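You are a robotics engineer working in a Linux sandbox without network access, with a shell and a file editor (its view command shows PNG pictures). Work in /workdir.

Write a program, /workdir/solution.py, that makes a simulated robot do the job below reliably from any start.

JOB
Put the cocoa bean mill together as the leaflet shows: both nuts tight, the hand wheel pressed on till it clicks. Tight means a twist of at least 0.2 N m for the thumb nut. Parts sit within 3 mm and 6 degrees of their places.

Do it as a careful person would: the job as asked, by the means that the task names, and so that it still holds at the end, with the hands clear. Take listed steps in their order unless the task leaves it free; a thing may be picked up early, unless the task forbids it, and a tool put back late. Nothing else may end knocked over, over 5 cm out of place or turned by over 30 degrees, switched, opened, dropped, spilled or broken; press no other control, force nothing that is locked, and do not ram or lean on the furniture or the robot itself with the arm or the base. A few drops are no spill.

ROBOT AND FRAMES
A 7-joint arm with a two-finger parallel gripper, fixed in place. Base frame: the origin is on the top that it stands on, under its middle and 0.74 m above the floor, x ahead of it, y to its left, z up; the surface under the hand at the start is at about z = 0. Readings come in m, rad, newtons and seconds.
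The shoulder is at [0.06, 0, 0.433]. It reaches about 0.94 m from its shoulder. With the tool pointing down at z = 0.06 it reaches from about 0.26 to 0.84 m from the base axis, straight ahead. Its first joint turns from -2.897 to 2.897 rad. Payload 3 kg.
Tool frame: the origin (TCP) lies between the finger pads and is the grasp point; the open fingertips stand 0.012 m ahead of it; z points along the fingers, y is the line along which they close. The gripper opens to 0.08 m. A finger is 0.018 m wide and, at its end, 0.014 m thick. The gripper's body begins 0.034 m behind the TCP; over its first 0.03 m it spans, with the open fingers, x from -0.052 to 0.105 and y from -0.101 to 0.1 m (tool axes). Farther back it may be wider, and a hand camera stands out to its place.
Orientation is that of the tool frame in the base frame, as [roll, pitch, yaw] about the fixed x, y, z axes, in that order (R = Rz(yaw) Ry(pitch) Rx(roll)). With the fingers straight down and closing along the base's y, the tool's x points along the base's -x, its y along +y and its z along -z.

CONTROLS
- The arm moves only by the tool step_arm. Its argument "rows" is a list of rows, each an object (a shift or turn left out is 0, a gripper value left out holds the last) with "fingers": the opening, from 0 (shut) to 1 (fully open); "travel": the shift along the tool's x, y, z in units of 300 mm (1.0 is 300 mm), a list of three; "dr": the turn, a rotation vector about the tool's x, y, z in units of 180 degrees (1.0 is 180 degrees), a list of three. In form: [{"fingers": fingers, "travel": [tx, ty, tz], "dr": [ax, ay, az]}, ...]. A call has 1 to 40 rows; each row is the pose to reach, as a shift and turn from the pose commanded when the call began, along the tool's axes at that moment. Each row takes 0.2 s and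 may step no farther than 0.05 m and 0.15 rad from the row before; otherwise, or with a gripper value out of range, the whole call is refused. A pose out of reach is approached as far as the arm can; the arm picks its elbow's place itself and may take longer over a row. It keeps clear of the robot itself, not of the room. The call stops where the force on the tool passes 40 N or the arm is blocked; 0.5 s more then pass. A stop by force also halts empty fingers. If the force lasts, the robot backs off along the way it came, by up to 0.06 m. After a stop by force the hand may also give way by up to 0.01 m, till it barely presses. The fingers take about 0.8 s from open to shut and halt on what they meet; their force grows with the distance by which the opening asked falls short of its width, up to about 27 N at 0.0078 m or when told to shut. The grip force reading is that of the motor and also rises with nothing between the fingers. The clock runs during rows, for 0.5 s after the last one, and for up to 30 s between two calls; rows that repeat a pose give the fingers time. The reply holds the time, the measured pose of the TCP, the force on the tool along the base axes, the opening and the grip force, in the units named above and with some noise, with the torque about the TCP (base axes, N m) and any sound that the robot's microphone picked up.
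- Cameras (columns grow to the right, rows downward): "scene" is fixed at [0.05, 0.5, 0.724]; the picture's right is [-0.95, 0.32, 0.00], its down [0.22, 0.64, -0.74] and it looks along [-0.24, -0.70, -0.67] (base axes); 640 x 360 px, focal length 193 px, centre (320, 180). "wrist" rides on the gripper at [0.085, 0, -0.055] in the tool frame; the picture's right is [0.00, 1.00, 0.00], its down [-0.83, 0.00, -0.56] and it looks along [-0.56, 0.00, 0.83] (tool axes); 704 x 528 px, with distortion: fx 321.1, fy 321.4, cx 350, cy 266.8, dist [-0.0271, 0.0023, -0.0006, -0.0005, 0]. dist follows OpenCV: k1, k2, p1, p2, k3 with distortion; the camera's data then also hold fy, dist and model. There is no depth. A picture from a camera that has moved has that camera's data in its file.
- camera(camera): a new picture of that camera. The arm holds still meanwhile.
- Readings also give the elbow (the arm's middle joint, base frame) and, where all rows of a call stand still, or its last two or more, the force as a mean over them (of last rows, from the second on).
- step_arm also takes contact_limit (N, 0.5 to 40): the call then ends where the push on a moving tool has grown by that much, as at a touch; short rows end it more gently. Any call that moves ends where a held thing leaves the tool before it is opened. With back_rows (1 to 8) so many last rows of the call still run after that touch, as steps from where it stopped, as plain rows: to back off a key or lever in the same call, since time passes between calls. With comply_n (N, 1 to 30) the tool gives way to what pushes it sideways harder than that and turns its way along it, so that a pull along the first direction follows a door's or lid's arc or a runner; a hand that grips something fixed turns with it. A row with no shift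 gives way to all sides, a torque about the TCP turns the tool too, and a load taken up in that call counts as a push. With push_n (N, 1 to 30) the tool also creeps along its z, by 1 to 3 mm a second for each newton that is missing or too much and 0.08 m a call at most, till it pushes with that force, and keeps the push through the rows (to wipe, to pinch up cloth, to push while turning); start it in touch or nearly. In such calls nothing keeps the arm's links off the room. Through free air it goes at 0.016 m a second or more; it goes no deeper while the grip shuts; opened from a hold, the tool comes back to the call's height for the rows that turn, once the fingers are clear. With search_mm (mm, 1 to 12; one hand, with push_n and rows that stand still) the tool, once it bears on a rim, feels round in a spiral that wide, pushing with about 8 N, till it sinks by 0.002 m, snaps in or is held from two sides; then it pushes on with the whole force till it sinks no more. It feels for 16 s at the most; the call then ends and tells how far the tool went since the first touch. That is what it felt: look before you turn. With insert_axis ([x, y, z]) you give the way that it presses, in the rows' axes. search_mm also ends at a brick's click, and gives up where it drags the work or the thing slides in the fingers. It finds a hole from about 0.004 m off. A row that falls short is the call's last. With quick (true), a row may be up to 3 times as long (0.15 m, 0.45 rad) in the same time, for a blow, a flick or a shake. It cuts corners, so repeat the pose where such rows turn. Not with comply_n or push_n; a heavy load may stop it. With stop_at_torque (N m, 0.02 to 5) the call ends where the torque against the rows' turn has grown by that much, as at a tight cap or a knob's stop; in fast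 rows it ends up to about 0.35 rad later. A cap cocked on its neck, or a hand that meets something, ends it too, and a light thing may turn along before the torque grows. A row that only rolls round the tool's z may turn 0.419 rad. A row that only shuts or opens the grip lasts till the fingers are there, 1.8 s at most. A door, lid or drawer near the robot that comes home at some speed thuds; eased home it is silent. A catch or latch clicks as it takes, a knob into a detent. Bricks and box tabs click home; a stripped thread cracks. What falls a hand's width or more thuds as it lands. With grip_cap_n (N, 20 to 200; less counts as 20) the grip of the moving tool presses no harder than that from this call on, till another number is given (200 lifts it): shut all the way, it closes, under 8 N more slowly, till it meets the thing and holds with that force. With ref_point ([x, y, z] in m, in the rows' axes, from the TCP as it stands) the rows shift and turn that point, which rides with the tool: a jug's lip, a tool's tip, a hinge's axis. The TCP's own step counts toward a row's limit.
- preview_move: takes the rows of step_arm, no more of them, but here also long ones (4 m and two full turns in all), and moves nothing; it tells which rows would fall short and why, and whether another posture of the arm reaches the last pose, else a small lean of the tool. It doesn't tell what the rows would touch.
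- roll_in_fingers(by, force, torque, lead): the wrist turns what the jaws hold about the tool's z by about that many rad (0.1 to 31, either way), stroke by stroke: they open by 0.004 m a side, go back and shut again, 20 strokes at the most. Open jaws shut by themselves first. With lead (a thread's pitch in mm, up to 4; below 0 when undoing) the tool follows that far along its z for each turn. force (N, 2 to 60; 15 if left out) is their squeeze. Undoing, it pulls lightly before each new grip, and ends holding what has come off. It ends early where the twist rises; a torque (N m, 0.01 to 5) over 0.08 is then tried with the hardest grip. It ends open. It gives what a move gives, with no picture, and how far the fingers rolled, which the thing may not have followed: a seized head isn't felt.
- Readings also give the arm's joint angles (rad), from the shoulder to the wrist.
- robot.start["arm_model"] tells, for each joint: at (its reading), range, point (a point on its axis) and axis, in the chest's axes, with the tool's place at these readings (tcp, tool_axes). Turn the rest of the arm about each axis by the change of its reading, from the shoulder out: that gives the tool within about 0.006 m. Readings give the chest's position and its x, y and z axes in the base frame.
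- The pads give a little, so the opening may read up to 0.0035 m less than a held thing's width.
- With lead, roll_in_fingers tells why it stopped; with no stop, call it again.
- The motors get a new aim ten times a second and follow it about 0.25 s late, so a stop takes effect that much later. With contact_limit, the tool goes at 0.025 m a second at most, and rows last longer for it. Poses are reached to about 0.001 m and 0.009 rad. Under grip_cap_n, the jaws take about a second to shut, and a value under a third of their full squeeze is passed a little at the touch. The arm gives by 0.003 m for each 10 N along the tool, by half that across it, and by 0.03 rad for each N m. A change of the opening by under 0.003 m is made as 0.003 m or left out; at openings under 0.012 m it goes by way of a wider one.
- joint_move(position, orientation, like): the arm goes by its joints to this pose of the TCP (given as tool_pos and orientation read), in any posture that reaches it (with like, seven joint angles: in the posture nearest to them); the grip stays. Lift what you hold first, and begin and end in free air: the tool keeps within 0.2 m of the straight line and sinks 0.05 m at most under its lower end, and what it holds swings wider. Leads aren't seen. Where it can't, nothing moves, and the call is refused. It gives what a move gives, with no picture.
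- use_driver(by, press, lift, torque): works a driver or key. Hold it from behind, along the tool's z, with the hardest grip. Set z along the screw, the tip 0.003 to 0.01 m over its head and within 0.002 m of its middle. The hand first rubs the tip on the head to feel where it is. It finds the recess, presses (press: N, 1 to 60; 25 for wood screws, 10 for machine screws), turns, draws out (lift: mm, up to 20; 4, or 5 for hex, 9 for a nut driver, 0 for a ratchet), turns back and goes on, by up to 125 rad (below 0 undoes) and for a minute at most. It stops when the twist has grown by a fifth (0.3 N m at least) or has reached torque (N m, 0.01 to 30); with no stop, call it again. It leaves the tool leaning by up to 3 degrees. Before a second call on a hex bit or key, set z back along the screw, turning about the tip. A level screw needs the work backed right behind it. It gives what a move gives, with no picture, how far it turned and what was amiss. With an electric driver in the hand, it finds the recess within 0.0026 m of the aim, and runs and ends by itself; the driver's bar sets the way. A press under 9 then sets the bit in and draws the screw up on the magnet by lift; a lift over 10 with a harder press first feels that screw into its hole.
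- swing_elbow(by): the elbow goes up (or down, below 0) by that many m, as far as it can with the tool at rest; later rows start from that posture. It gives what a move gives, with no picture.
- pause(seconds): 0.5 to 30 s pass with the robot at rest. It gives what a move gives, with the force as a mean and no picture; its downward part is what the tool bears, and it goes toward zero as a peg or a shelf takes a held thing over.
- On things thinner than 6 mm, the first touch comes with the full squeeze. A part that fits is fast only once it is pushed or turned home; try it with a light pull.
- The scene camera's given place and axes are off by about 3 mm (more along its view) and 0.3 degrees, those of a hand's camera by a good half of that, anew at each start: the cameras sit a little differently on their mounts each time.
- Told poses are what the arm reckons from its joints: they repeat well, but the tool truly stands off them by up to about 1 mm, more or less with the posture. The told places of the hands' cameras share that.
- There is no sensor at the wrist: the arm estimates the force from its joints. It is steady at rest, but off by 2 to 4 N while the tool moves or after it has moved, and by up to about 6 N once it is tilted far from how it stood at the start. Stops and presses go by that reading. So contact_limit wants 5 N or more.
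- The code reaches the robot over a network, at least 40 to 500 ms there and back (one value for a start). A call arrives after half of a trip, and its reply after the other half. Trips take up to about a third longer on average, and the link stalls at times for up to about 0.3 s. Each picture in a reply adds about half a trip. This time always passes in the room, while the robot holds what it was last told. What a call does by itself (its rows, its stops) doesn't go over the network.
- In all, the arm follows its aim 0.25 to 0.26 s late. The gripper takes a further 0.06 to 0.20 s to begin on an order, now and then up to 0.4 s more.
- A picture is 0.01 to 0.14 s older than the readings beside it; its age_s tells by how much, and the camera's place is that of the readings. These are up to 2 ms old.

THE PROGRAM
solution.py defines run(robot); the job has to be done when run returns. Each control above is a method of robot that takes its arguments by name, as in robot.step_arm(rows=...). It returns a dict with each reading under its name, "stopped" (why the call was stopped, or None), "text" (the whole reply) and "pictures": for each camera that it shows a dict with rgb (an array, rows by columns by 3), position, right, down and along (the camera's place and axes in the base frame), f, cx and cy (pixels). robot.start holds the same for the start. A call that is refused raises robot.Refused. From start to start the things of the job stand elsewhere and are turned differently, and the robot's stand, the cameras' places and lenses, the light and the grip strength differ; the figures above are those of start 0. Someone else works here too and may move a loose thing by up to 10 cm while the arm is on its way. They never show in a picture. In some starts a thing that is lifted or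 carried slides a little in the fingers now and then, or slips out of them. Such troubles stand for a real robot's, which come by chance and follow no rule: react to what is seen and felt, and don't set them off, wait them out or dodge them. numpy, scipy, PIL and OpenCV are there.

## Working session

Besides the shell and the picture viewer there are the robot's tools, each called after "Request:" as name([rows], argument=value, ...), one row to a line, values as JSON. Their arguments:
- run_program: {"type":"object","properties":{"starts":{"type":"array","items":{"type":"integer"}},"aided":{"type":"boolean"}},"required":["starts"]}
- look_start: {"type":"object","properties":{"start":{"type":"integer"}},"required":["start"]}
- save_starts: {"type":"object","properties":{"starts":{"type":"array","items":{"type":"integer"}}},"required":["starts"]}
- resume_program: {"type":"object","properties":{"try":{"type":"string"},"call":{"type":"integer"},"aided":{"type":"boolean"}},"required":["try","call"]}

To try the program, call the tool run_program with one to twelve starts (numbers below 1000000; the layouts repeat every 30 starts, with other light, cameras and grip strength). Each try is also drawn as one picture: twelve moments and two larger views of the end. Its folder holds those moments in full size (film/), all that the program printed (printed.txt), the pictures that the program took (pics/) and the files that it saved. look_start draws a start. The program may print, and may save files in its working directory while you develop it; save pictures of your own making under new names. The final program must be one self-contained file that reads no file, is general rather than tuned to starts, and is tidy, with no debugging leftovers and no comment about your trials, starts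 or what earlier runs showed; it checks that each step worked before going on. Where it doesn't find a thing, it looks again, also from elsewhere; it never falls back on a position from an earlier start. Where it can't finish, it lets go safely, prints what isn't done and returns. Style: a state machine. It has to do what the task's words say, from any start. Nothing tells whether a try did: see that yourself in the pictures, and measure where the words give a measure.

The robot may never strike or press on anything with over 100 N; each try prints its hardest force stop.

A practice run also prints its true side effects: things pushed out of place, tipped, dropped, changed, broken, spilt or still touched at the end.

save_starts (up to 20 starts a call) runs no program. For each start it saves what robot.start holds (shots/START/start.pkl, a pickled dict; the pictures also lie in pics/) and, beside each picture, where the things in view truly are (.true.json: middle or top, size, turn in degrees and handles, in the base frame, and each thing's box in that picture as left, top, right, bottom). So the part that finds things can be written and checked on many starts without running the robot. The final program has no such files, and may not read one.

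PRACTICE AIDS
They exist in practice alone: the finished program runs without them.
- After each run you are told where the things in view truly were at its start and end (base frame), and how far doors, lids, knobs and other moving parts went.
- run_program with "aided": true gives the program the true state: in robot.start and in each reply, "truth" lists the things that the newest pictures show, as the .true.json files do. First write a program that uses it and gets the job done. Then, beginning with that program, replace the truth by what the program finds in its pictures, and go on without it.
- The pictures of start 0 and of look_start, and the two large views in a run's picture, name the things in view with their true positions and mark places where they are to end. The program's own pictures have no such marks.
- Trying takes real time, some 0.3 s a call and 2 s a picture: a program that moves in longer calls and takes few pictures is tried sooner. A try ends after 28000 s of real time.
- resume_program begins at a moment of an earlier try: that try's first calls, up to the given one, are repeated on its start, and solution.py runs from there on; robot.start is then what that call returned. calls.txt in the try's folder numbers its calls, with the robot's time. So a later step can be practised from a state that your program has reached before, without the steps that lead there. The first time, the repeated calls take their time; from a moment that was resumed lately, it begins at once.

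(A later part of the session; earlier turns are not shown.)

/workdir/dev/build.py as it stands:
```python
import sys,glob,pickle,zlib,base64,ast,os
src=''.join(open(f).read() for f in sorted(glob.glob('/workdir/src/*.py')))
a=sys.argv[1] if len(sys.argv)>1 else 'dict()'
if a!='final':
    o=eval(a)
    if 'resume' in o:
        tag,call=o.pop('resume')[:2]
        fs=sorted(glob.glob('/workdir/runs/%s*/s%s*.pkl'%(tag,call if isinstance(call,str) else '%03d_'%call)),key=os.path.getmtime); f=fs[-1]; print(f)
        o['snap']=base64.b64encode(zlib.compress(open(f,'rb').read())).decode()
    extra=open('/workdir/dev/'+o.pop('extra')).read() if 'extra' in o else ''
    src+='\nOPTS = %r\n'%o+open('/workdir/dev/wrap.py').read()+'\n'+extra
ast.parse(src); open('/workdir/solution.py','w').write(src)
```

Request:
run_program(starts=[72,73,74,75,76,77,78,79,80,81,82,70], aided=true)

```text
start 72: the program ran to its end; ended at 990 s after 376 calls; force stops 0; side effects: none; picture: runs/022_start72/film.png
truly, at the start (base frame, m): brass bearing block middle [0.356, 0.172, 0.009], turned 102.0 degrees; clamp bar middle [0.383, 0.344, 0.006], turned 4.0 degrees; brass bearing block middle [0.33, 0.299, 0.009], turned -141.0 degrees; clamp bar middle [0.633, 0.205, 0.006], turned 5.0 degrees; drive roller middle [0.308, -0.021, 0.027], turned -23.0 degrees; idle roller middle [0.244, -0.004, 0.027], turned -23.0 degrees; bean hopper middle [0.718, 0.569, 0.054], turned -152.0 degrees; nib pan middle [0.529, 0.522, 0.015], turned 12.0 degrees; thumb nut middle [0.691, 0.139, 0.008], turned -70.0 degrees; thumb nut middle [0.755, 0.301, 0.008], turned -37.0 degrees; hand wheel middle [0.68, 0.393, 0.015], turned 172.0 degrees; leaflet middle [0.203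, 0.478, 0.133], turned 42.0 degrees
truly, at the end (base frame, m): brass bearing block middle [0.505, 0.318, 0.071], turned 45.0 degrees; clamp bar middle [0.504, 0.318, 0.086], turned 45.0 degrees; brass bearing block middle [0.432, 0.245, 0.071], turned -135.0 degrees; clamp bar middle [0.432, 0.245, 0.086], turned 45.0 degrees; drive roller middle [0.487, 0.274, 0.074], turned -45.0 degrees; idle roller middle [0.455, 0.294, 0.074], turned 135.0 degrees; bean hopper middle [0.469, 0.281, 0.098], turned 45.0 degrees; nib pan middle [0.476, 0.275, 0.021], turned 45.0 degrees; thumb nut middle [0.432, 0.245, 0.099], turned -65.0 degrees; thumb nut middle [0.504, 0.317, 0.099], turned -41.0 degrees; hand wheel middle [0.536, 0.323, 0.074], turned 135.0 degrees; leaflet middle [0.203, 0.478, 0.133], turned 42.0 degrees; roller rest middle [0.275, -0.017, 0.015], turned 67.0 degrees
[mislay] bean hopper t=846 #303 real 906 the part slipped from the fingers
[finish]  t=990 #376 real 1052

start 73: the program ran to its end; ended at 1000 s after 419 calls; force stops 0; side effects: none; picture: runs/022_start73/film.png
truly, at the start (base frame, m): brass bearing block middle [0.149, 0.583, 0.009], turned 86.0 degrees; clamp bar middle [0.375, 0.195, 0.006], turned -66.0 degrees; brass bearing block middle [0.372, 0.74, 0.009], turned 179.0 degrees; clamp bar middle [0.072, 0.434, 0.006], turned -35.0 degrees; drive roller middle [0.326, 0.59, 0.027], turned -167.0 degrees; idle roller middle [0.388, 0.614, 0.027], turned -167.0 degrees; bean hopper middle [0.433, 0.026, 0.054], turned 105.0 degrees; nib pan middle [0.219, 0.043, 0.015], turned 53.0 degrees; thumb nut middle [0.252, 0.494, 0.008], turned -16.0 degrees; hand wheel middle [0.274, 0.218, 0.015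], turned -101.0 degrees; leaflet middle [0.574, 0.413, 0.133], turned -88.0 degrees; roller rest middle [0.355, 0.606, 0.015], turned -77.0 degrees
truly, at the end (base frame, m): brass bearing block middle [0.268, 0.421, 0.071], turned 90.0 degrees; clamp bar middle [0.268, 0.319, 0.086], turned -90.0 degrees; clamp bar middle [0.268, 0.422, 0.086], turned -90.0 degrees; drive roller middle [0.249, 0.362, 0.074], turned 180.0 degrees; idle roller middle [0.286, 0.371, 0.074], turned 180.0 degrees; bean hopper middle [0.268, 0.37, 0.098], turned 90.0 degrees; nib pan middle [0.258, 0.369, 0.021], turned -90.0 degrees; thumb nut middle [0.268, 0.421, 0.099], turned 44.0 degrees; thumb nut middle [0.268, 0.319, 0.099], turned 153.0 degrees; hand wheel middle [0.249, 0.293, 0.074], turned 0.0 degrees; roller rest middle [0.355, 0.606, 0.015], turned -77.0 degrees; leaflet middle [0.574, 0.413, 0.133], turned -88.0 degrees
[mislay] left bearing block t=54 #34 real 54 the part is not where it was
[set_aside] nib pan t=868 #355 real 935 the way is blocked
[finish]  t=1000 #418 real 1071

start 74: the program ran to its end; ended at 930 s after 385 calls; force stops 0; side effects: none; picture: runs/022_start74/film.png
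truly, at the start (base frame, m): brass bearing block middle [0.806, -0.38, 0.009], turned 63.0 degrees; clamp bar middle [0.635, -0.167, 0.006], turned -119.0 degrees; brass bearing block middle [0.781, -0.093, 0.009], turned -7.0 degrees; clamp bar middle [0.672, -0.337, 0.006], turned -100.0 degrees; drive roller middle [0.791, -0.22, 0.027], turned 88.0 degrees; idle roller middle [0.798, -0.287, 0.027], turned 88.0 degrees; bean hopper middle [0.276, -0.078, 0.054], turned -72.0 degrees; nib pan middle [0.15, -0.277, 0.015], turned -162.0 degrees; thumb nut middle [0.496, -0.377, 0.008], turned -83.0 degrees; hand wheel middle [0.51, -0.082, 0.015], turned 158.0 degrees
truly, at the end (base frame, m): clamp bar middle [0.522, -0.268, 0.086], turned -180.0 degrees; brass bearing block middle [0.522, -0.268, 0.071], turned 0.0 degrees; clamp bar middle [0.42, -0.268, 0.086], turned 0.0 degrees; drive roller middle [0.462, -0.249, 0.074], turned 90.0 degrees; idle roller middle [0.471, -0.286, 0.074], turned 90.0 degrees; bean hopper middle [0.47, -0.268, 0.098], turned 0.0 degrees; nib pan middle [0.47, -0.258, 0.021], turned 180.0 degrees; thumb nut middle [0.419, -0.268, 0.099], turned -125.0 degrees; thumb nut middle [0.521, -0.268, 0.099], turned -98.0 degrees; hand wheel middle [0.393, -0.249, 0.074], turned 90.0 degrees; roller rest middle [0.799, -0.253, 0.015], turned 178.0 degrees; leaflet middle [0.53, -0.574, 0.133], turned -177.0 degrees
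[mislay] right bearing block t=99 #57 real 119 the part is not where it was
[finish]  t=929 #385 real 999

start 75: the program ran to its end; ended at 1120 s after 442 calls; force stops 0; side effects: none; picture: runs/022_start75/film.png
truly, at the start (base frame, m): brass bearing block middle [0.452, 0.701, 0.009], turned -176.0 degrees; clamp bar middle [0.34, 0.724, 0.006], turned 17.0 degrees; brass bearing block middle [0.384, 0.513, 0.009], turned -32.0 degrees; clamp bar middle [0.425, 0.406, 0.006], turned 174.0 degrees; drive roller middle [0.148, 0.699, 0.027], turned 159.0 degrees; idle roller middle [0.213, 0.684, 0.027], turned 159.0 degrees; bean hopper middle [0.347, 0.052, 0.054], turned 116.0 degrees; nib pan middle [0.371, 0.255, 0.015], turned 180.0 degrees; thumb nut middle [0.121, 0.479, 0.008], turned 117.0 degrees; thumb nut middle [0.062, 0.237, 0.008], turned -13.0 degrees; hand wheel middle [0.152, 0.318, 0.015], turned -77.0 degrees
truly, at the end (base frame, m): clamp bar middle [0.268, 0.521, 0.086], turned 90.0 degrees; brass bearing block middle [0.268, 0.522, 0.071], turned -90.0 degrees; clamp bar middle [0.268, 0.419, 0.086], turned 90.0 degrees; drive roller middle [0.249, 0.462, 0.074], turned -180.0 degrees; idle roller middle [0.287, 0.47, 0.074], turned -180.0 degrees; bean hopper middle [0.268, 0.471, 0.098], turned 90.0 degrees; nib pan middle [0.258, 0.47, 0.021], turned -90.0 degrees; thumb nut middle [0.268, 0.521, 0.099], turned -110.0 degrees; thumb nut middle [0.268, 0.419, 0.099], turned -85.0 degrees; hand wheel middle [0.25, 0.393, 0.074], turned -180.0 degrees; roller rest middle [0.182, 0.696, 0.015], turned -111.0 degrees; leaflet middle [0.599, 0.557, 0.133], turned -91.0 degrees
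[mislay] right bearing block t=176 #94 real 177 the part slipped from the fingers
[finish]  t=1120 #442 real 1173

start 76: the program ran to its end; ended at 1151 s after 476 calls; force stops 0; side effects: none; picture: runs/022_start76/film.png
truly, at the start (base frame, m): clamp bar middle [0.454, 0.139, 0.006], turned 95.0 degrees; brass bearing block middle [0.382, 0.078, 0.009], turned -58.0 degrees; drive roller middle [0.277, 0.3, 0.027], turned -119.0 degrees; idle roller middle [0.301, 0.362, 0.027], turned -119.0 degrees; bean hopper middle [0.624, 0.03, 0.054], turned -148.0 degrees; nib pan middle [0.878, 0.129, 0.015], turned -64.0 degrees; thumb nut middle [0.599, 0.18, 0.008], turned 102.0 degrees; hand wheel middle [0.829, 0.336, 0.015], turned 69.0 degrees
truly, at the end (base frame, m): brass bearing block middle [0.582, 0.268, 0.071], turned 1.0 degrees; clamp bar middle [0.582, 0.268, 0.086], turned 1.0 degrees; brass bearing block middle [0.479, 0.268, 0.071], turned 179.0 degrees; clamp bar middle [0.479, 0.268, 0.086], turned 4.0 degrees; drive roller middle [0.539, 0.249, 0.074], turned -90.0 degrees; idle roller middle [0.531, 0.287, 0.074], turned -90.0 degrees; bean hopper middle [0.53, 0.268, 0.098], turned 0.0 degrees; nib pan middle [0.53, 0.258, 0.021], turned 0.0 degrees; thumb nut middle [0.581, 0.268, 0.099], turned -95.0 degrees; thumb nut middle [0.479, 0.268, 0.099], turned 76.0 degrees; hand wheel middle [0.609, 0.249, 0.074], turned -90.0 degrees; roller rest middle [0.284, 0.333, 0.015], turned -29.0 degrees; leaflet middle [0.496, 0.58, 0.133], turned -1.0 degrees
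[mislay] right thumb nut t=617 #258 real 699 the part slipped from the fingers
[mislay] hand wheel t=881 #322 real 985 the part slipped from the fingers
[back_off] hand wheel t=957 #363 real 1055 there is no way to the part
[finish]  t=1151 #467 real 1240

start 77: the program ran to its end; ended at 985 s after 429 calls; force stops 0; side effects: none; picture: runs/022_start77/film.png
truly, at the start (base frame, m): brass bearing block middle [0.666, 0.083, 0.009], turned 13.0 degrees; clamp bar middle [0.391, -0.046, 0.006], turned 168.0 degrees; brass bearing block middle [0.287, 0.135, 0.009], turned -91.0 degrees; clamp bar middle [0.456, 0.261, 0.006], turned -24.0 degrees; drive roller middle [0.286, 0.206, 0.027], turned -93.0 degrees; idle roller middle [0.281, 0.273, 0.027], turned -93.0 degrees; bean hopper middle [0.923, 0.093, 0.054], turned -134.0 degrees; nib pan middle [0.77, 0.053, 0.015], turned -139.0 degrees; thumb nut middle [0.517, 0.02, 0.008], turned -163.0 degrees; thumb nut middle [0.852, 0.23, 0.008], turned -111.0 degrees; hand wheel middle [0.608, 0.255, 0.015], turned -150.0 degrees; leaflet middle [0.407, 0.473, 0.133], turned 8.0 degrees; roller rest middle [0.279, 0.239, 0.015], turned -3.0 degrees
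truly, at the end (base frame, m): brass bearing block middle [0.582, 0.168, 0.071], turned -179.0 degrees; clamp bar middle [0.479, 0.168, 0.086], turned -179.0 degrees; brass bearing block middle [0.479, 0.168, 0.071], turned 179.0 degrees; clamp bar middle [0.581, 0.167, 0.086], turned 0.0 degrees; drive roller middle [0.539, 0.149, 0.074], turned -90.0 degrees; idle roller middle [0.531, 0.187, 0.074], turned -90.0 degrees; bean hopper middle [0.53, 0.167, 0.098], turned 0.0 degrees; nib pan middle [0.53, 0.158, 0.021], turned 0.0 degrees; thumb nut middle [0.479, 0.168, 0.099], turned -164.0 degrees; thumb nut middle [0.581, 0.168, 0.099], turned -95.0 degrees; hand wheel middle [0.609, 0.149, 0.074], turned -90.0 degrees; roller rest middle [0.279, 0.239, 0.015], turned -3.0 degrees; leaflet middle [0.407, 0.473, 0.133], turned 8.0 degrees
[mislay] left bearing block t=63 #35 real 60 the part slipped from the fingers
[finish]  t=985 #429 real 1074

start 78: the program ran to its end; ended at 926 s after 357 calls; force stops 0; side effects: none; picture: runs/022_start78/film.png
truly, at the start (base frame, m): brass bearing block middle [0.395, 0.018, 0.009], turned -167.0 degrees; drive roller middle [0.245, -0.21, 0.027], turned -92.0 degrees; idle roller middle [0.238, -0.144, 0.027], turned -92.0 degrees; bean hopper middle [0.904, -0.071, 0.054], turned 180.0 degrees; nib pan middle [0.746, -0.015, 0.015], turned -62.0 degrees; thumb nut middle [0.593, 0.078, 0.008], turned -173.0 degrees; thumb nut middle [0.759, -0.199, 0.008], turned -144.0 degrees; hand wheel middle [0.536, -0.235, 0.015], turned -110.0 degrees; leaflet middle [0.394, 0.257, 0.133], turned -4.0 degrees
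truly, at the end (base frame, m): brass bearing block middle [0.581, -0.032, 0.071], turned 180.0 degrees; clamp bar middle [0.479, -0.032, 0.086], turned 179.0 degrees; brass bearing block middle [0.48, -0.032, 0.071], turned -180.0 degrees; clamp bar middle [0.581, -0.032, 0.086], turned 0.0 degrees; drive roller middle [0.539, -0.051, 0.074], turned -90.0 degrees; idle roller middle [0.53, -0.013, 0.074], turned 90.0 degrees; bean hopper middle [0.53, -0.032, 0.098], turned -180.0 degrees; nib pan middle [0.53, -0.042, 0.021], turned 0.0 degrees; thumb nut middle [0.581, -0.032, 0.099], turned -43.0 degrees; thumb nut middle [0.479, -0.032, 0.099], turned -150.0 degrees; hand wheel middle [0.609, -0.051, 0.074], turned 90.0 degrees; roller rest middle [0.237, -0.178, 0.015], turned -2.0 degrees; leaflet middle [0.394, 0.257, 0.133], turned -4.0 degrees
[finish]  t=926 #357 real 1008

start 79: the program ran to its end; ended at 1030 s after 400 calls; force stops 0; side effects: none; picture: runs/022_start79/film.png
truly, at the start (base frame, m): clamp bar middle [0.593, -0.262, 0.006], turned 125.0 degrees; brass bearing block middle [0.447, -0.068, 0.009], turned -59.0 degrees; clamp bar middle [0.608, -0.122, 0.006], turned 149.0 degrees; bean hopper middle [0.854, -0.29, 0.054], turned -61.0 degrees; nib pan middle [0.654, -0.315, 0.015], turned -44.0 degrees; thumb nut middle [0.547, -0.401, 0.008], turned -41.0 degrees; thumb nut middle [0.778, -0.201, 0.008], turned 111.0 degrees; leaflet middle [0.647, 0.097, 0.133], turned -39.0 degrees; roller rest middle [0.358, 0.081, 0.015], turned -40.0 degrees
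truly, at the end (base frame, m): brass bearing block middle [0.53, -0.221, 0.071], turned -43.0 degrees; clamp bar middle [0.53, -0.222, 0.086], turned -43.0 degrees; brass bearing block middle [0.457, -0.149, 0.071], turned 135.0 degrees; clamp bar middle [0.457, -0.149, 0.086], turned -47.0 degrees; drive roller middle [0.486, -0.204, 0.074], turned -135.0 degrees; idle roller middle [0.507, -0.172, 0.074], turned -135.0 degrees; bean hopper middle [0.494, -0.186, 0.098], turned 135.0 degrees; nib pan middle [0.487, -0.193, 0.021], turned -45.0 degrees; thumb nut middle [0.458, -0.149, 0.099], turned -44.0 degrees; thumb nut middle [0.53, -0.221, 0.099], turned 73.0 degrees; hand wheel middle [0.536, -0.253, 0.074], turned 45.0 degrees; leaflet middle [0.647, 0.097, 0.133], turned -39.0 degrees; roller rest middle [0.358, 0.081, 0.015], turned -40.0 degrees
[finish]  t=1030 #400 real 1106

start 80: the program ran to its end; ended at 975 s after 383 calls; force stops 0; side effects: none; picture: runs/022_start80/film.png
truly, at the start (base frame, m): brass bearing block middle [0.674, 0.218, 0.009], turned 123.0 degrees; clamp bar middle [0.827, 0.248, 0.006], turned 29.0 degrees; brass bearing block middle [0.604, 0.035, 0.009], turned -114.0 degrees; clamp bar middle [0.572, 0.457, 0.006], turned -32.0 degrees; drive roller middle [0.692, 0.411, 0.027], turned 141.0 degrees; idle roller middle [0.749, 0.376, 0.027], turned 141.0 degrees; bean hopper middle [0.332, -0.176, 0.054], turned 10.0 degrees; nib pan middle [0.212, 0.054, 0.015], turned -54.0 degrees; thumb nut middle [0.502, 0.319, 0.008], turned 163.0 degrees; thumb nut middle [0.343, 0.008, 0.008], turned 94.0 degrees; hand wheel middle [0.353, 0.157, 0.015], turned -70.0 degrees; leaflet middle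 [0.798, -0.036, 0.133], turned -139.0 degrees
truly, at the end (base frame, m): brass bearing block middle [0.485, 0.106, 0.071], turned -135.0 degrees; clamp bar middle [0.486, 0.106, 0.086], turned -135.0 degrees; brass bearing block middle [0.558, 0.179, 0.071], turned 45.0 degrees; clamp bar middle [0.557, 0.179, 0.086], turned -135.0 degrees; drive roller middle [0.503, 0.15, 0.074], turned 135.0 degrees; idle roller middle [0.534, 0.129, 0.074], turned 135.0 degrees; bean hopper middle [0.522, 0.142, 0.098], turned 45.0 degrees; nib pan middle [0.515, 0.15, 0.021], turned -135.0 degrees; thumb nut middle [0.558, 0.179, 0.099], turned 133.0 degrees; thumb nut middle [0.486, 0.107, 0.099], turned -130.0 degrees; hand wheel middle [0.454, 0.101, 0.074], turned 135.0 degrees; roller rest middle [0.723, 0.398, 0.015], turned -129.0 degrees; leaflet middle [0.798, -0.036, 0.133], turned -139.0 degrees
[finish]  t=975 #383 real 1043

start 81: the program ran to its end; ended at 1123 s after 512 calls; force stops 0; side effects: none; picture: runs/022_start81/film.png
truly, at the start (base frame, m): brass bearing block middle [0.634, 0.224, 0.009], turned -29.0 degrees; clamp bar middle [0.423, 0.127, 0.006], turned 118.0 degrees; drive roller middle [0.225, 0.317, 0.027], turned -84.0 degrees; bean hopper middle [0.553, 0.088, 0.054], turned -93.0 degrees; nib pan middle [0.767, 0.35, 0.015], turned -31.0 degrees; thumb nut middle [0.627, 0.394, 0.008], turned -153.0 degrees; hand wheel middle [0.676, 0.038, 0.015], turned -19.0 degrees
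truly, at the end (base frame, m): drive roller middle [0.489, 0.249, 0.074], turned -90.0 degrees; bean hopper middle [0.752, 0.145, 0.054], turned 170.0 degrees; nib pan middle [0.767, 0.35, 0.015], turned -31.0 degrees; roller rest middle [0.213, 0.348, 0.015], turned 6.0 degrees
[mislay] bean hopper t=848 #332 real 928 the part slipped from the fingers
[choose] bean hopper t=933 #390 real 1011 a bean hopper was not found
[choose] bean hopper t=1028 #451 real 1097 a bean hopper was not found
[choose] bean hopper t=1122 #512 real 1179 a bean hopper was not found
[give_up] bean hopper t=1122 #512 real 1179

start 82: the program ran to its end; ended at 1018 s after 403 calls; force stops 0; side effects: none; picture: runs/022_start82/film.png
truly, at the start (base frame, m): brass bearing block middle [0.36, -0.38, 0.009], turned 61.0 degrees; clamp bar middle [0.379, -0.207, 0.006], turned -49.0 degrees; bean hopper middle [0.283, -0.817, 0.054], turned 163.0 degrees; nib pan middle [0.14, -0.75, 0.015], turned 31.0 degrees; leaflet middle [0.556, -0.34, 0.133], turned -81.0 degrees
truly, at the end (base frame, m): brass bearing block middle [0.267, -0.482, 0.071], turned -90.0 degrees; clamp bar middle [0.268, -0.482, 0.086], turned -90.0 degrees; brass bearing block middle [0.267, -0.379, 0.071], turned -90.0 degrees; clamp bar middle [0.268, -0.38, 0.086], turned 90.0 degrees; drive roller middle [0.249, -0.439, 0.074], turned -180.0 degrees; idle roller middle [0.287, -0.43, 0.074], turned 0.0 degrees; bean hopper middle [0.268, -0.43, 0.098], turned -90.0 degrees; nib pan middle [0.258, -0.429, 0.021], turned -90.0 degrees; thumb nut middle [0.268, -0.481, 0.099], turned 104.0 degrees; thumb nut middle [0.268, -0.379, 0.099], turned -60.0 degrees; hand wheel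 middle [0.249, -0.509, 0.074], turned 0.0 degrees; roller rest middle [0.252, -0.109, 0.015], turned -66.0 degrees; leaflet middle [0.556, -0.34, 0.133], turned -81.0 degrees
[finish]  t=1018 #403 real 1148

start 70: the program ran to its end; ended at 1689 s after 1886 calls; force stops 0; side effects: mill nut1 is still touched; picture: runs/022_start70/film.png
truly, at the start (base frame, m): brass bearing block middle [0.337, 0.21, 0.009], turned 167.0 degrees; clamp bar middle [0.374, 0.114, 0.006], turned -57.0 degrees; brass bearing block middle [0.489, -0.112, 0.009], turned 91.0 degrees; clamp bar middle [0.468, 0.121, 0.006], turned -23.0 degrees; drive roller middle [0.637, 0.204, 0.027], turned 139.0 degrees; idle roller middle [0.692, 0.168, 0.027], turned 139.0 degrees; bean hopper middle [0.316, -0.167, 0.054], turned 127.0 degrees; nib pan middle [0.116, -0.345, 0.015], turned -75.0 degrees; thumb nut middle [0.042, -0.246, 0.008], turned 73.0 degrees; thumb nut middle [0.195, -0.028, 0.008], turned -47.0 degrees; hand wheel middle [0.286, 0.115, 0.015], turned 127.0 degrees; leaflet middle [0.602, -0.229, 0.133], turned -131.0 degrees
truly, at the end (base frame, m): brass bearing block middle [0.416, 0.038, 0.071], turned 45.0 degrees; clamp bar middle [0.345, -0.035, 0.086], turned -135.0 degrees; brass bearing block middle [0.344, -0.034, 0.071], turned -135.0 degrees; drive roller middle [0.361, 0.009, 0.075], turned 135.0 degrees; idle roller middle [0.393, -0.011, 0.075], turned 135.0 degrees; bean hopper middle [0.316, -0.167, 0.054], turned 127.0 degrees; nib pan middle [0.116, -0.345, 0.015], turned -75.0 degrees; thumb nut middle [0.416, 0.037, 0.099], turned -131.0 degrees; thumb nut middle [0.357, -0.036, 0.152], turned -141.0 degrees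; hand wheel middle [0.286, 0.115, 0.015], turned 127.0 degrees; leaflet middle [0.602, -0.229, 0.133], turned -131.0 degrees; roller rest middle [0.667, 0.19, 0.015], turned -131.0 degrees
[mislay] left bearing block t=60 #33 real 56 the part is not where it was
        ~~~~~~~~~~^^^
  File "solution.py", line 900, in swing
    return np.abs(q - self.q).max() > 0.2 and self.swing((self.q + q) / 2) and self.swing(q)
                                                                               ~~~~~~~~~~^^^
  File "solution.py", line 900, in swing
    return np.abs(q - self.q).max() > 0.2 and self.swing((self.q + q) / 2) and self.swing(q)
                                                                               ~~~~~~~~~~^^^
  File "solution.py", line 900, in swing
    return np.abs(q - self.q).max() > 0.2 and self.swing((self.q + q) / 2) and self.swing(q)
                                                                               ~~~~~~~~~~^^^
  [Previous line repeated 781 more times]
  File "solution.py", line 898, in swing
    reply = self.robot.joint_move(position=goal[:3, 3].tolist(), orientation=angles.tolist(), like=q.tolist())
  File "solution.py", line 2251, in g
    if time.time() - DEV['t0'] > OPTS.get('limit', 1900) or DEV['calls'] > 1100: raise KeyboardInterrupt('dev limit')
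                                                                                 ^^^^^^^^^^^^^^^^^^^^^^^^^^^^^^^^^^^^
KeyboardInterrupt: dev limit

[carry] right thumb nut t=723 #313 real 777
```

```bash
cd /workdir && wc -l src/*.py && cat build.sh && cat src/h_arm.py
```

```text
    99 src/a_base.py
   153 src/b_shape.py
   200 src/c_view.py
    64 src/d_parts.py
   166 src/e_find.py
    97 src/f_kin.py
    45 src/g_body.py
   290 src/h_arm.py
   243 src/i_kinds.py
   148 src/j_room.py
   185 src/k_plan.py
   516 src/m_job.py
  2206 total
#!/bin/bash
cd /workdir && python3 dev/build.py "$@"
# --------------------------------------------------------------------------
# Driving the arm
# --------------------------------------------------------------------------

class Slipped(Exception):
    """What the fingers held has left them."""


class Arm:
    """The robot's controls in terms of poses, with its latest readings."""

    ROW_TIME, MOST_ROWS = 0.2, 40
    GENTLE = 0.012

    def __init__(self, robot):
        self.robot = robot
        self.kinematics = Kinematics(robot.start)
        self.mount = np.zeros(6)
        self.held_width, self.heard = None, ''
        self.note(robot.start)
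        self.camera = inverse(self.pose) @ View(robot.start['pictures']['wrist']).told

    def note(self, reply):
        """Takes in a reply; tells whether the call ran to its end."""
        self.pose = transform(reply['tool_pos'], Rotation.from_euler('xyz', reply['orientation']).as_matrix())
        self.q, self.width = np.array(reply['joint angles']), reply['grip_width']
        text = reply.get('text', '')
        self.heard += ''.join(line for line in text.splitlines() if line.startswith('heard'))
        if self.held_width is not None and ('left the tool' in text or self.width < 0.7 * self.held_width - MM):
            self.held_width = None
            raise Slipped
        return reply.get('stopped') is None

    def send(self, steps, opening=None, **options):
        """Runs steps, given as transforms from the pose at the call's start."""
        rows = [{'travel': (step[:3, 3] / 0.3).tolist(), 'dr': (rotvec_of(step) / np.pi).tolist()} for step in steps]
        if opening is not None:
            for row in rows:
                row['fingers'] = float(np.clip(opening / WIDEST, 0, 1))
        return self.note(self.robot.step_arm(rows=rows, **options))

    def glide(self, *goals, speed=0.15, **options):
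        """Moves the tool along straight lines through the goals; tells whether nothing stopped it."""
        path = [self.pose]
        for goal in goals:
            distance, angle = gap(path[-1], goal)
            count = int(max(distance / (speed * self.ROW_TIME), angle / 0.14)) + 1
            path += [blend(path[-1], goal, (i + 1) / count) for i in range(count)]
        for first in range(0, len(path) - 1, self.MOST_ROWS):
            steps = inverse(path[first]) @ np.array(path[first + 1:first + 1 + self.MOST_ROWS])
            if not self.send(steps, **options):
                return False
        return True

    def creep(self, *goals, speed=0.025, limit=10):
        """Like glide, but slowly, and it ends at a touch."""
        return self.glide(*goals, speed=speed, contact_limit=limit)

    def press(self, direction, force, search):
        """Pushes along a direction, feeling round for a hole that many mm wide, till the tool sinks no more."""
        self.send([np.eye(4)] * 3, push_n=force, search_mm=search, insert_axis=(direction @ self.pose[:3, :3]).tolist())

    def screw(self, angle, pitch, torque):
        """Rolls what is between the fingers along its thread; tells whether that ended at the torque."""
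        self.held_width = None
        reply = self.robot.roll_in_fingers(by=angle, force=15, torque=torque, lead=np.sign(angle) * pitch / MM)
        return not self.note(reply) and 'torque asked' in reply['stopped']

    def swing(self, q):
        """Goes to a posture by the joints, in halves where the whole move is refused; tells whether it got there."""
        goal = self.kinematics.forward(q)[0]
        angles = Rotation.from_matrix(goal[:3, :3]).as_euler('xyz')
        try:
            reply = self.robot.joint_move(position=goal[:3, 3].tolist(), orientation=angles.tolist(), like=q.tolist())
        except self.robot.Refused:
            return np.abs(q - self.q).max() > 0.2 and self.swing((self.q + q) / 2) and self.swing(q)
        return self.note(reply) and gap(self.pose, goal)[0] < 0.01

    def bear(self, q):
        """Like swing, but at the even pace that suits a load."""
        poses = self.kinematics.forward(np.linspace(self.q, q, 200))
        rows = np.cumsum([0] + [max(d / 0.029, a / 0.135) for d, a in map(gap, poses, poses[1:])])
        stops = np.searchsorted(rows, np.linspace(0, rows[-1], int(rows[-1] * 1.1) + 2)[1:] - 1e-9)
        if not self.glide(*poses[stops], speed=0.17):
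            return False
        return np.abs(q - self.q).max() < 0.12 or self.swing(q)

    def grip(self, opening):
        self.held_width = None
        self.send([np.eye(4)] * 2, opening)

    def take_hold(self, width):
        """Shuts the fingers; tells whether they have met a thing of that width."""
        self.grip(0.0)
        if -0.003 < self.width - width < 0.0017:
            self.held_width = self.width
        return self.held_width is not None

    def view_of(self, reply):
        """The reply's picture from the hand, with the fingers masked out."""
        view = View(reply['pictures']['wrist'], self.mount)
        self.pose = view.told @ inverse(self.camera)
        view.hide([apply(self.pose, piece) for piece in finger_outlines(self.width)])
        return view

    def look(self):
        return self.view_of(self.robot.camera(camera='wrist'))

    def steady_look(self):
        self.note(self.robot.pause(seconds=0.5))
        return self.look()


# --------------------------------------------------------------------------
# Planning postures and ways that keep clear of things
# --------------------------------------------------------------------------

# Nothing that stands on the table, the leaflet aside, is as high as this.
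SAFE_LEVEL = 0.125


class Reach:
    """The tool's way to a working pose: straight from `above` to `ready`, and straight on to `work`."""

    def __init__(self, index, poses, postures, cost):
        self.index, self.cost = index, cost
        self.work, self.ready, self.above = poses
        self.ready_posture, self.above_posture = postures

    def move(self, change):
        self.work, self.ready, self.above = change @ self.work, change @ self.ready, change @ self.above


class Load:
    """A part's boxes, its pose for each working pose, what it has to keep clear of, and by how much."""

    def __init__(self, boxes, poses, obstacles, least):
        self.boxes, self.poses, self.obstacles, self.least = boxes, poses, obstacles, least


def tightness(room):
    return 200 * np.maximum(0, 0.008 - room)


class Planner:
    """Plans for the arm with a given gripper body among given obstacles."""

    def __init__(self, arm, body, obstacles):
        self.arm, self.kinematics, self.body, self.obstacles = arm, arm.kinematics, body, obstacles

    def hand_clearance(self, poses):
        return self.obstacles.clearance(self.body, poses)

    def arm_clearance(self, q):
        links = self.kinematics.links(q)[:, ARM_BALLS[:, 0].astype(int)]
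        balls = np.einsum('nkab,kb->nka', links[..., :3, :3], ARM_BALLS[:, 1:4] * MM) + links[..., :3, 3]
        gaps = self.obstacles.distances(balls.reshape(-1, 3)).min(1).reshape(len(links), -1) - ARM_BALLS[:, 4] * MM
        return np.minimum(gaps.min(1), Boxes.FAR)

    def clearance(self, q):
        return np.minimum(self.arm_clearance(q), self.hand_clearance(self.kinematics.forward(q)))

    def postures(self, goals):
        """The best posture for each goal, and its cost: infinite where no posture keeps the links clear."""
        q, reached = self.kinematics.postures(goals)
        room = np.full(reached.shape, -1.0)
        if reached.any():
            room[reached] = self.arm_clearance(q[reached])
        cost = self.kinematics.awkwardness(q) + 0.03 * np.sum((q - self.arm.q) ** 2, 2)
        cost = np.where(room > 0, cost + 40 * np.maximum(0, 0.02 - room), np.inf)
        best = np.arange(len(q)), cost.argmin(1)
        return q[best], cost[best]

    def follow(self, q, goals):
        """Carries postures on to nearby goals; tells which get there with the links clear."""
        moved, reached = self.kinematics.solve(np.asarray(goals), q, rounds=14, relax=False)
        return moved, reached & (np.abs(moved - q).max(1) < 1.0) & (self.arm_clearance(moved) > 0)

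    def is_open(self, a, b, spare=0.02):
        """Whether the joints can go straight from a to b, with room to spare except near the ends."""
        q = np.linspace(a, b, int(np.abs(b - a).max() / 0.02) + 5)
        places = self.kinematics.forward(q)[:, :3, 3]
        room = self.clearance(q)
        start, end = (room[i] - MM + 0.15 * np.linalg.norm(places - places[i], axis=1) for i in (0, -1))
        return bool(np.all(room >= np.minimum(spare, np.minimum(start, end))))

    def raised(self, q, height):
        """A posture like q with the tool higher, drawn in toward the shoulder where it has to be."""
        pose = self.kinematics.forward(q)[0]
        inward = unit((self.kinematics.shoulder - pose[:3, 3]) * (1, 1, 0))
        goals = [shift(*(height * (Z_AXIS + share * inward))) @ pose for share in (0, 0.5, -0.5, 1, -1)]
        moved, good = self.follow(np.tile(q, (len(goals), 1)), goals)
        good &= self.clearance(moved) > min(0.012, self.clearance(q)[0] - MM)
        return moved[good.argmax()] if good.any() and height > 0 else q

    def ways(self, goal, detours=60):
        """Open ways to a posture as lists of postures: the lowest first, and then detours by some other posture."""
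        start = self.arm.q
        heights = (0, 0.04, 0.09, 0.16, 0.26)
        ups = [q for q in (self.raised(start, h) for h in heights) if self.is_open(start, q, 0.008)]
        downs = [q for q in (self.raised(goal, h) for h in heights) if self.is_open(q, goal, 0.008)]
        pairs = sorted(itertools.product(range(len(ups)), range(len(downs))), key=lambda p: (max(p), sum(p)))
        for i, j in pairs:
            if self.is_open(ups[i], downs[j]):
                yield [ups[i], downs[j], goal]
        middle, chance = (start + goal) / 2, np.random.default_rng(0)
        high = np.r_[middle[0], -0.1, 0, 2.1, 0, 1.0, middle[6]]
        for share in np.linspace(0.05, 1, detours):
            via = middle + min(1, 2 * share) * (high - middle) + 0.6 * share * chance.normal(size=7)
            via = np.clip(via, self.kinematics.low, self.kinematics.high)
            if self.clearance(via)[0] > 0.02:
                up = next((q for q in ups if self.is_open(q, via)), None)
                down = None if up is None else next((q for q in downs if self.is_open(via, q)), None)
                if down is not None:
                    yield [up, via, down, goal]

    def legs(self, a, b):
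        """Cuts a move into legs over which the tool strays little from a straight line."""
        places = self.kinematics.forward(np.linspace(a, b, 9))[:, :3, 3]
        stray = np.linalg.norm(places - np.linspace(places[0], places[-1], 9), axis=1).max()
        if stray < 0.14 and places[:, 2].min() > min(places[0, 2], places[-1, 2]) - 0.03:
            return [b] if np.abs(b - a).max() > 0.003 else []
        return self.legs(a, (a + b) / 2) + self.legs((a + b) / 2, b)

    def travel(self, goal):
        """Takes the arm to a posture; tells whether it got there."""
        go = self.arm.swing if self.arm.held_width is None else self.arm.bear
        for attempt in range(3):
            way = next(itertools.islice(self.ways(goal), attempt, None), None)
            if way is None:
                return False
            if all(go(q) for a, b in zip([self.arm.q] + way, way) for q in self.legs(a, b)):
                return True
        return False

    def ranked(self, goals, costs, least):
        """The indices of the goals that the hand has room at, the best first and in batches, with their costs."""
        order = np.flatnonzero(np.isfinite(costs) & self.kinematics.may_reach(goals))
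        order = order[np.argsort(costs[order])]
        for first in range(0, len(order), 600):
            some = order[first:first + 600]
            room = self.hand_clearance(goals[some])
            some, room = some[room > least], room[room > least]
            some = some[np.argsort(costs[some] + tightness(room))]
            yield from (some[i:i + 60] for i in range(0, len(some), 60))

    def visit(self, goals, costs):
        """Goes to the best of several poses; tells whether it got to one."""
        goals = np.asarray(goals)
        for batch in self.ranked(goals, costs, 0.008):
            q, cost = self.postures(goals[batch])
            if any(np.isfinite(cost[i]) and self.travel(q[i]) for i in np.argsort(cost + costs[batch])[:3]):
                return True
        return False

    def reach(self, works, costs, leads, load, least):
        """The best Reach to any of the working poses, with `ready` at the shifts `leads` from them, or None."""
        leads = np.broadcast_to(leads, (len(works), 3))
        for batch in self.ranked(works, costs, least):
            q, cost = self.postures(works[batch])
            q, good = self.follow(q, displaced(works[batch], leads[batch]))
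            good &= np.isfinite(cost)
            for slant in (0, 0.8, -0.6) if good.any() else ():
                chosen = batch[good]
                moves = self.ways_out(works[chosen], leads[chosen], slant, load.boxes.lowest(load.poses[chosen]))
                reach = self.best_way_out(chosen, works, moves, q[good], cost[good] + costs[chosen], load, least)
                if reach is not None:
                    return reach
        return None

    def ways_out(self, works, leads, slant, load_levels):
        """Ten shifts from each working pose: three to `ready`, and six up from there at a slant from the shoulder."""
        height = np.maximum(0, SAFE_LEVEL - leads[:, 2] - np.minimum(self.body.lowest(works), load_levels))
        outward = unit((works[:, :3, 3] - self.kinematics.shoulder) * (1, 1, 0))
        rises = height[:, None] * (Z_AXIS + slant * outward)
        shares = np.arange(10)[:, None]
        return np.minimum(shares / 3, 1) * leads[:, None] + np.maximum((shares - 3) / 6, 0) * rises[:, None]

    def best_way_out(self, chosen, works, moves, q, costs, load, least):
        """The best Reach along the moves from the chosen working poses, or None."""
        path = displaced(works[chosen, None], moves)
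        room = self.hand_clearance(path.reshape(-1, 4, 4)).reshape(-1, 10).min(1)
        load_room = load.obstacles.clearance(load.boxes, displaced(load.poses[chosen, None], moves).reshape(-1, 4, 4))
        high, good = self.follow(q, path[:, -1])
        good &= (room > least) & (load_room.reshape(-1, 10).min(1) > load.least)
        costs = np.where(good, costs + 0.3 * self.kinematics.awkwardness(high) + tightness(room), np.inf)
        i = costs.argmin()
        return Reach(chosen[i], path[i, [0, 3, -1]], (q[i], high[i]), costs[i]) if good[i] else None
```

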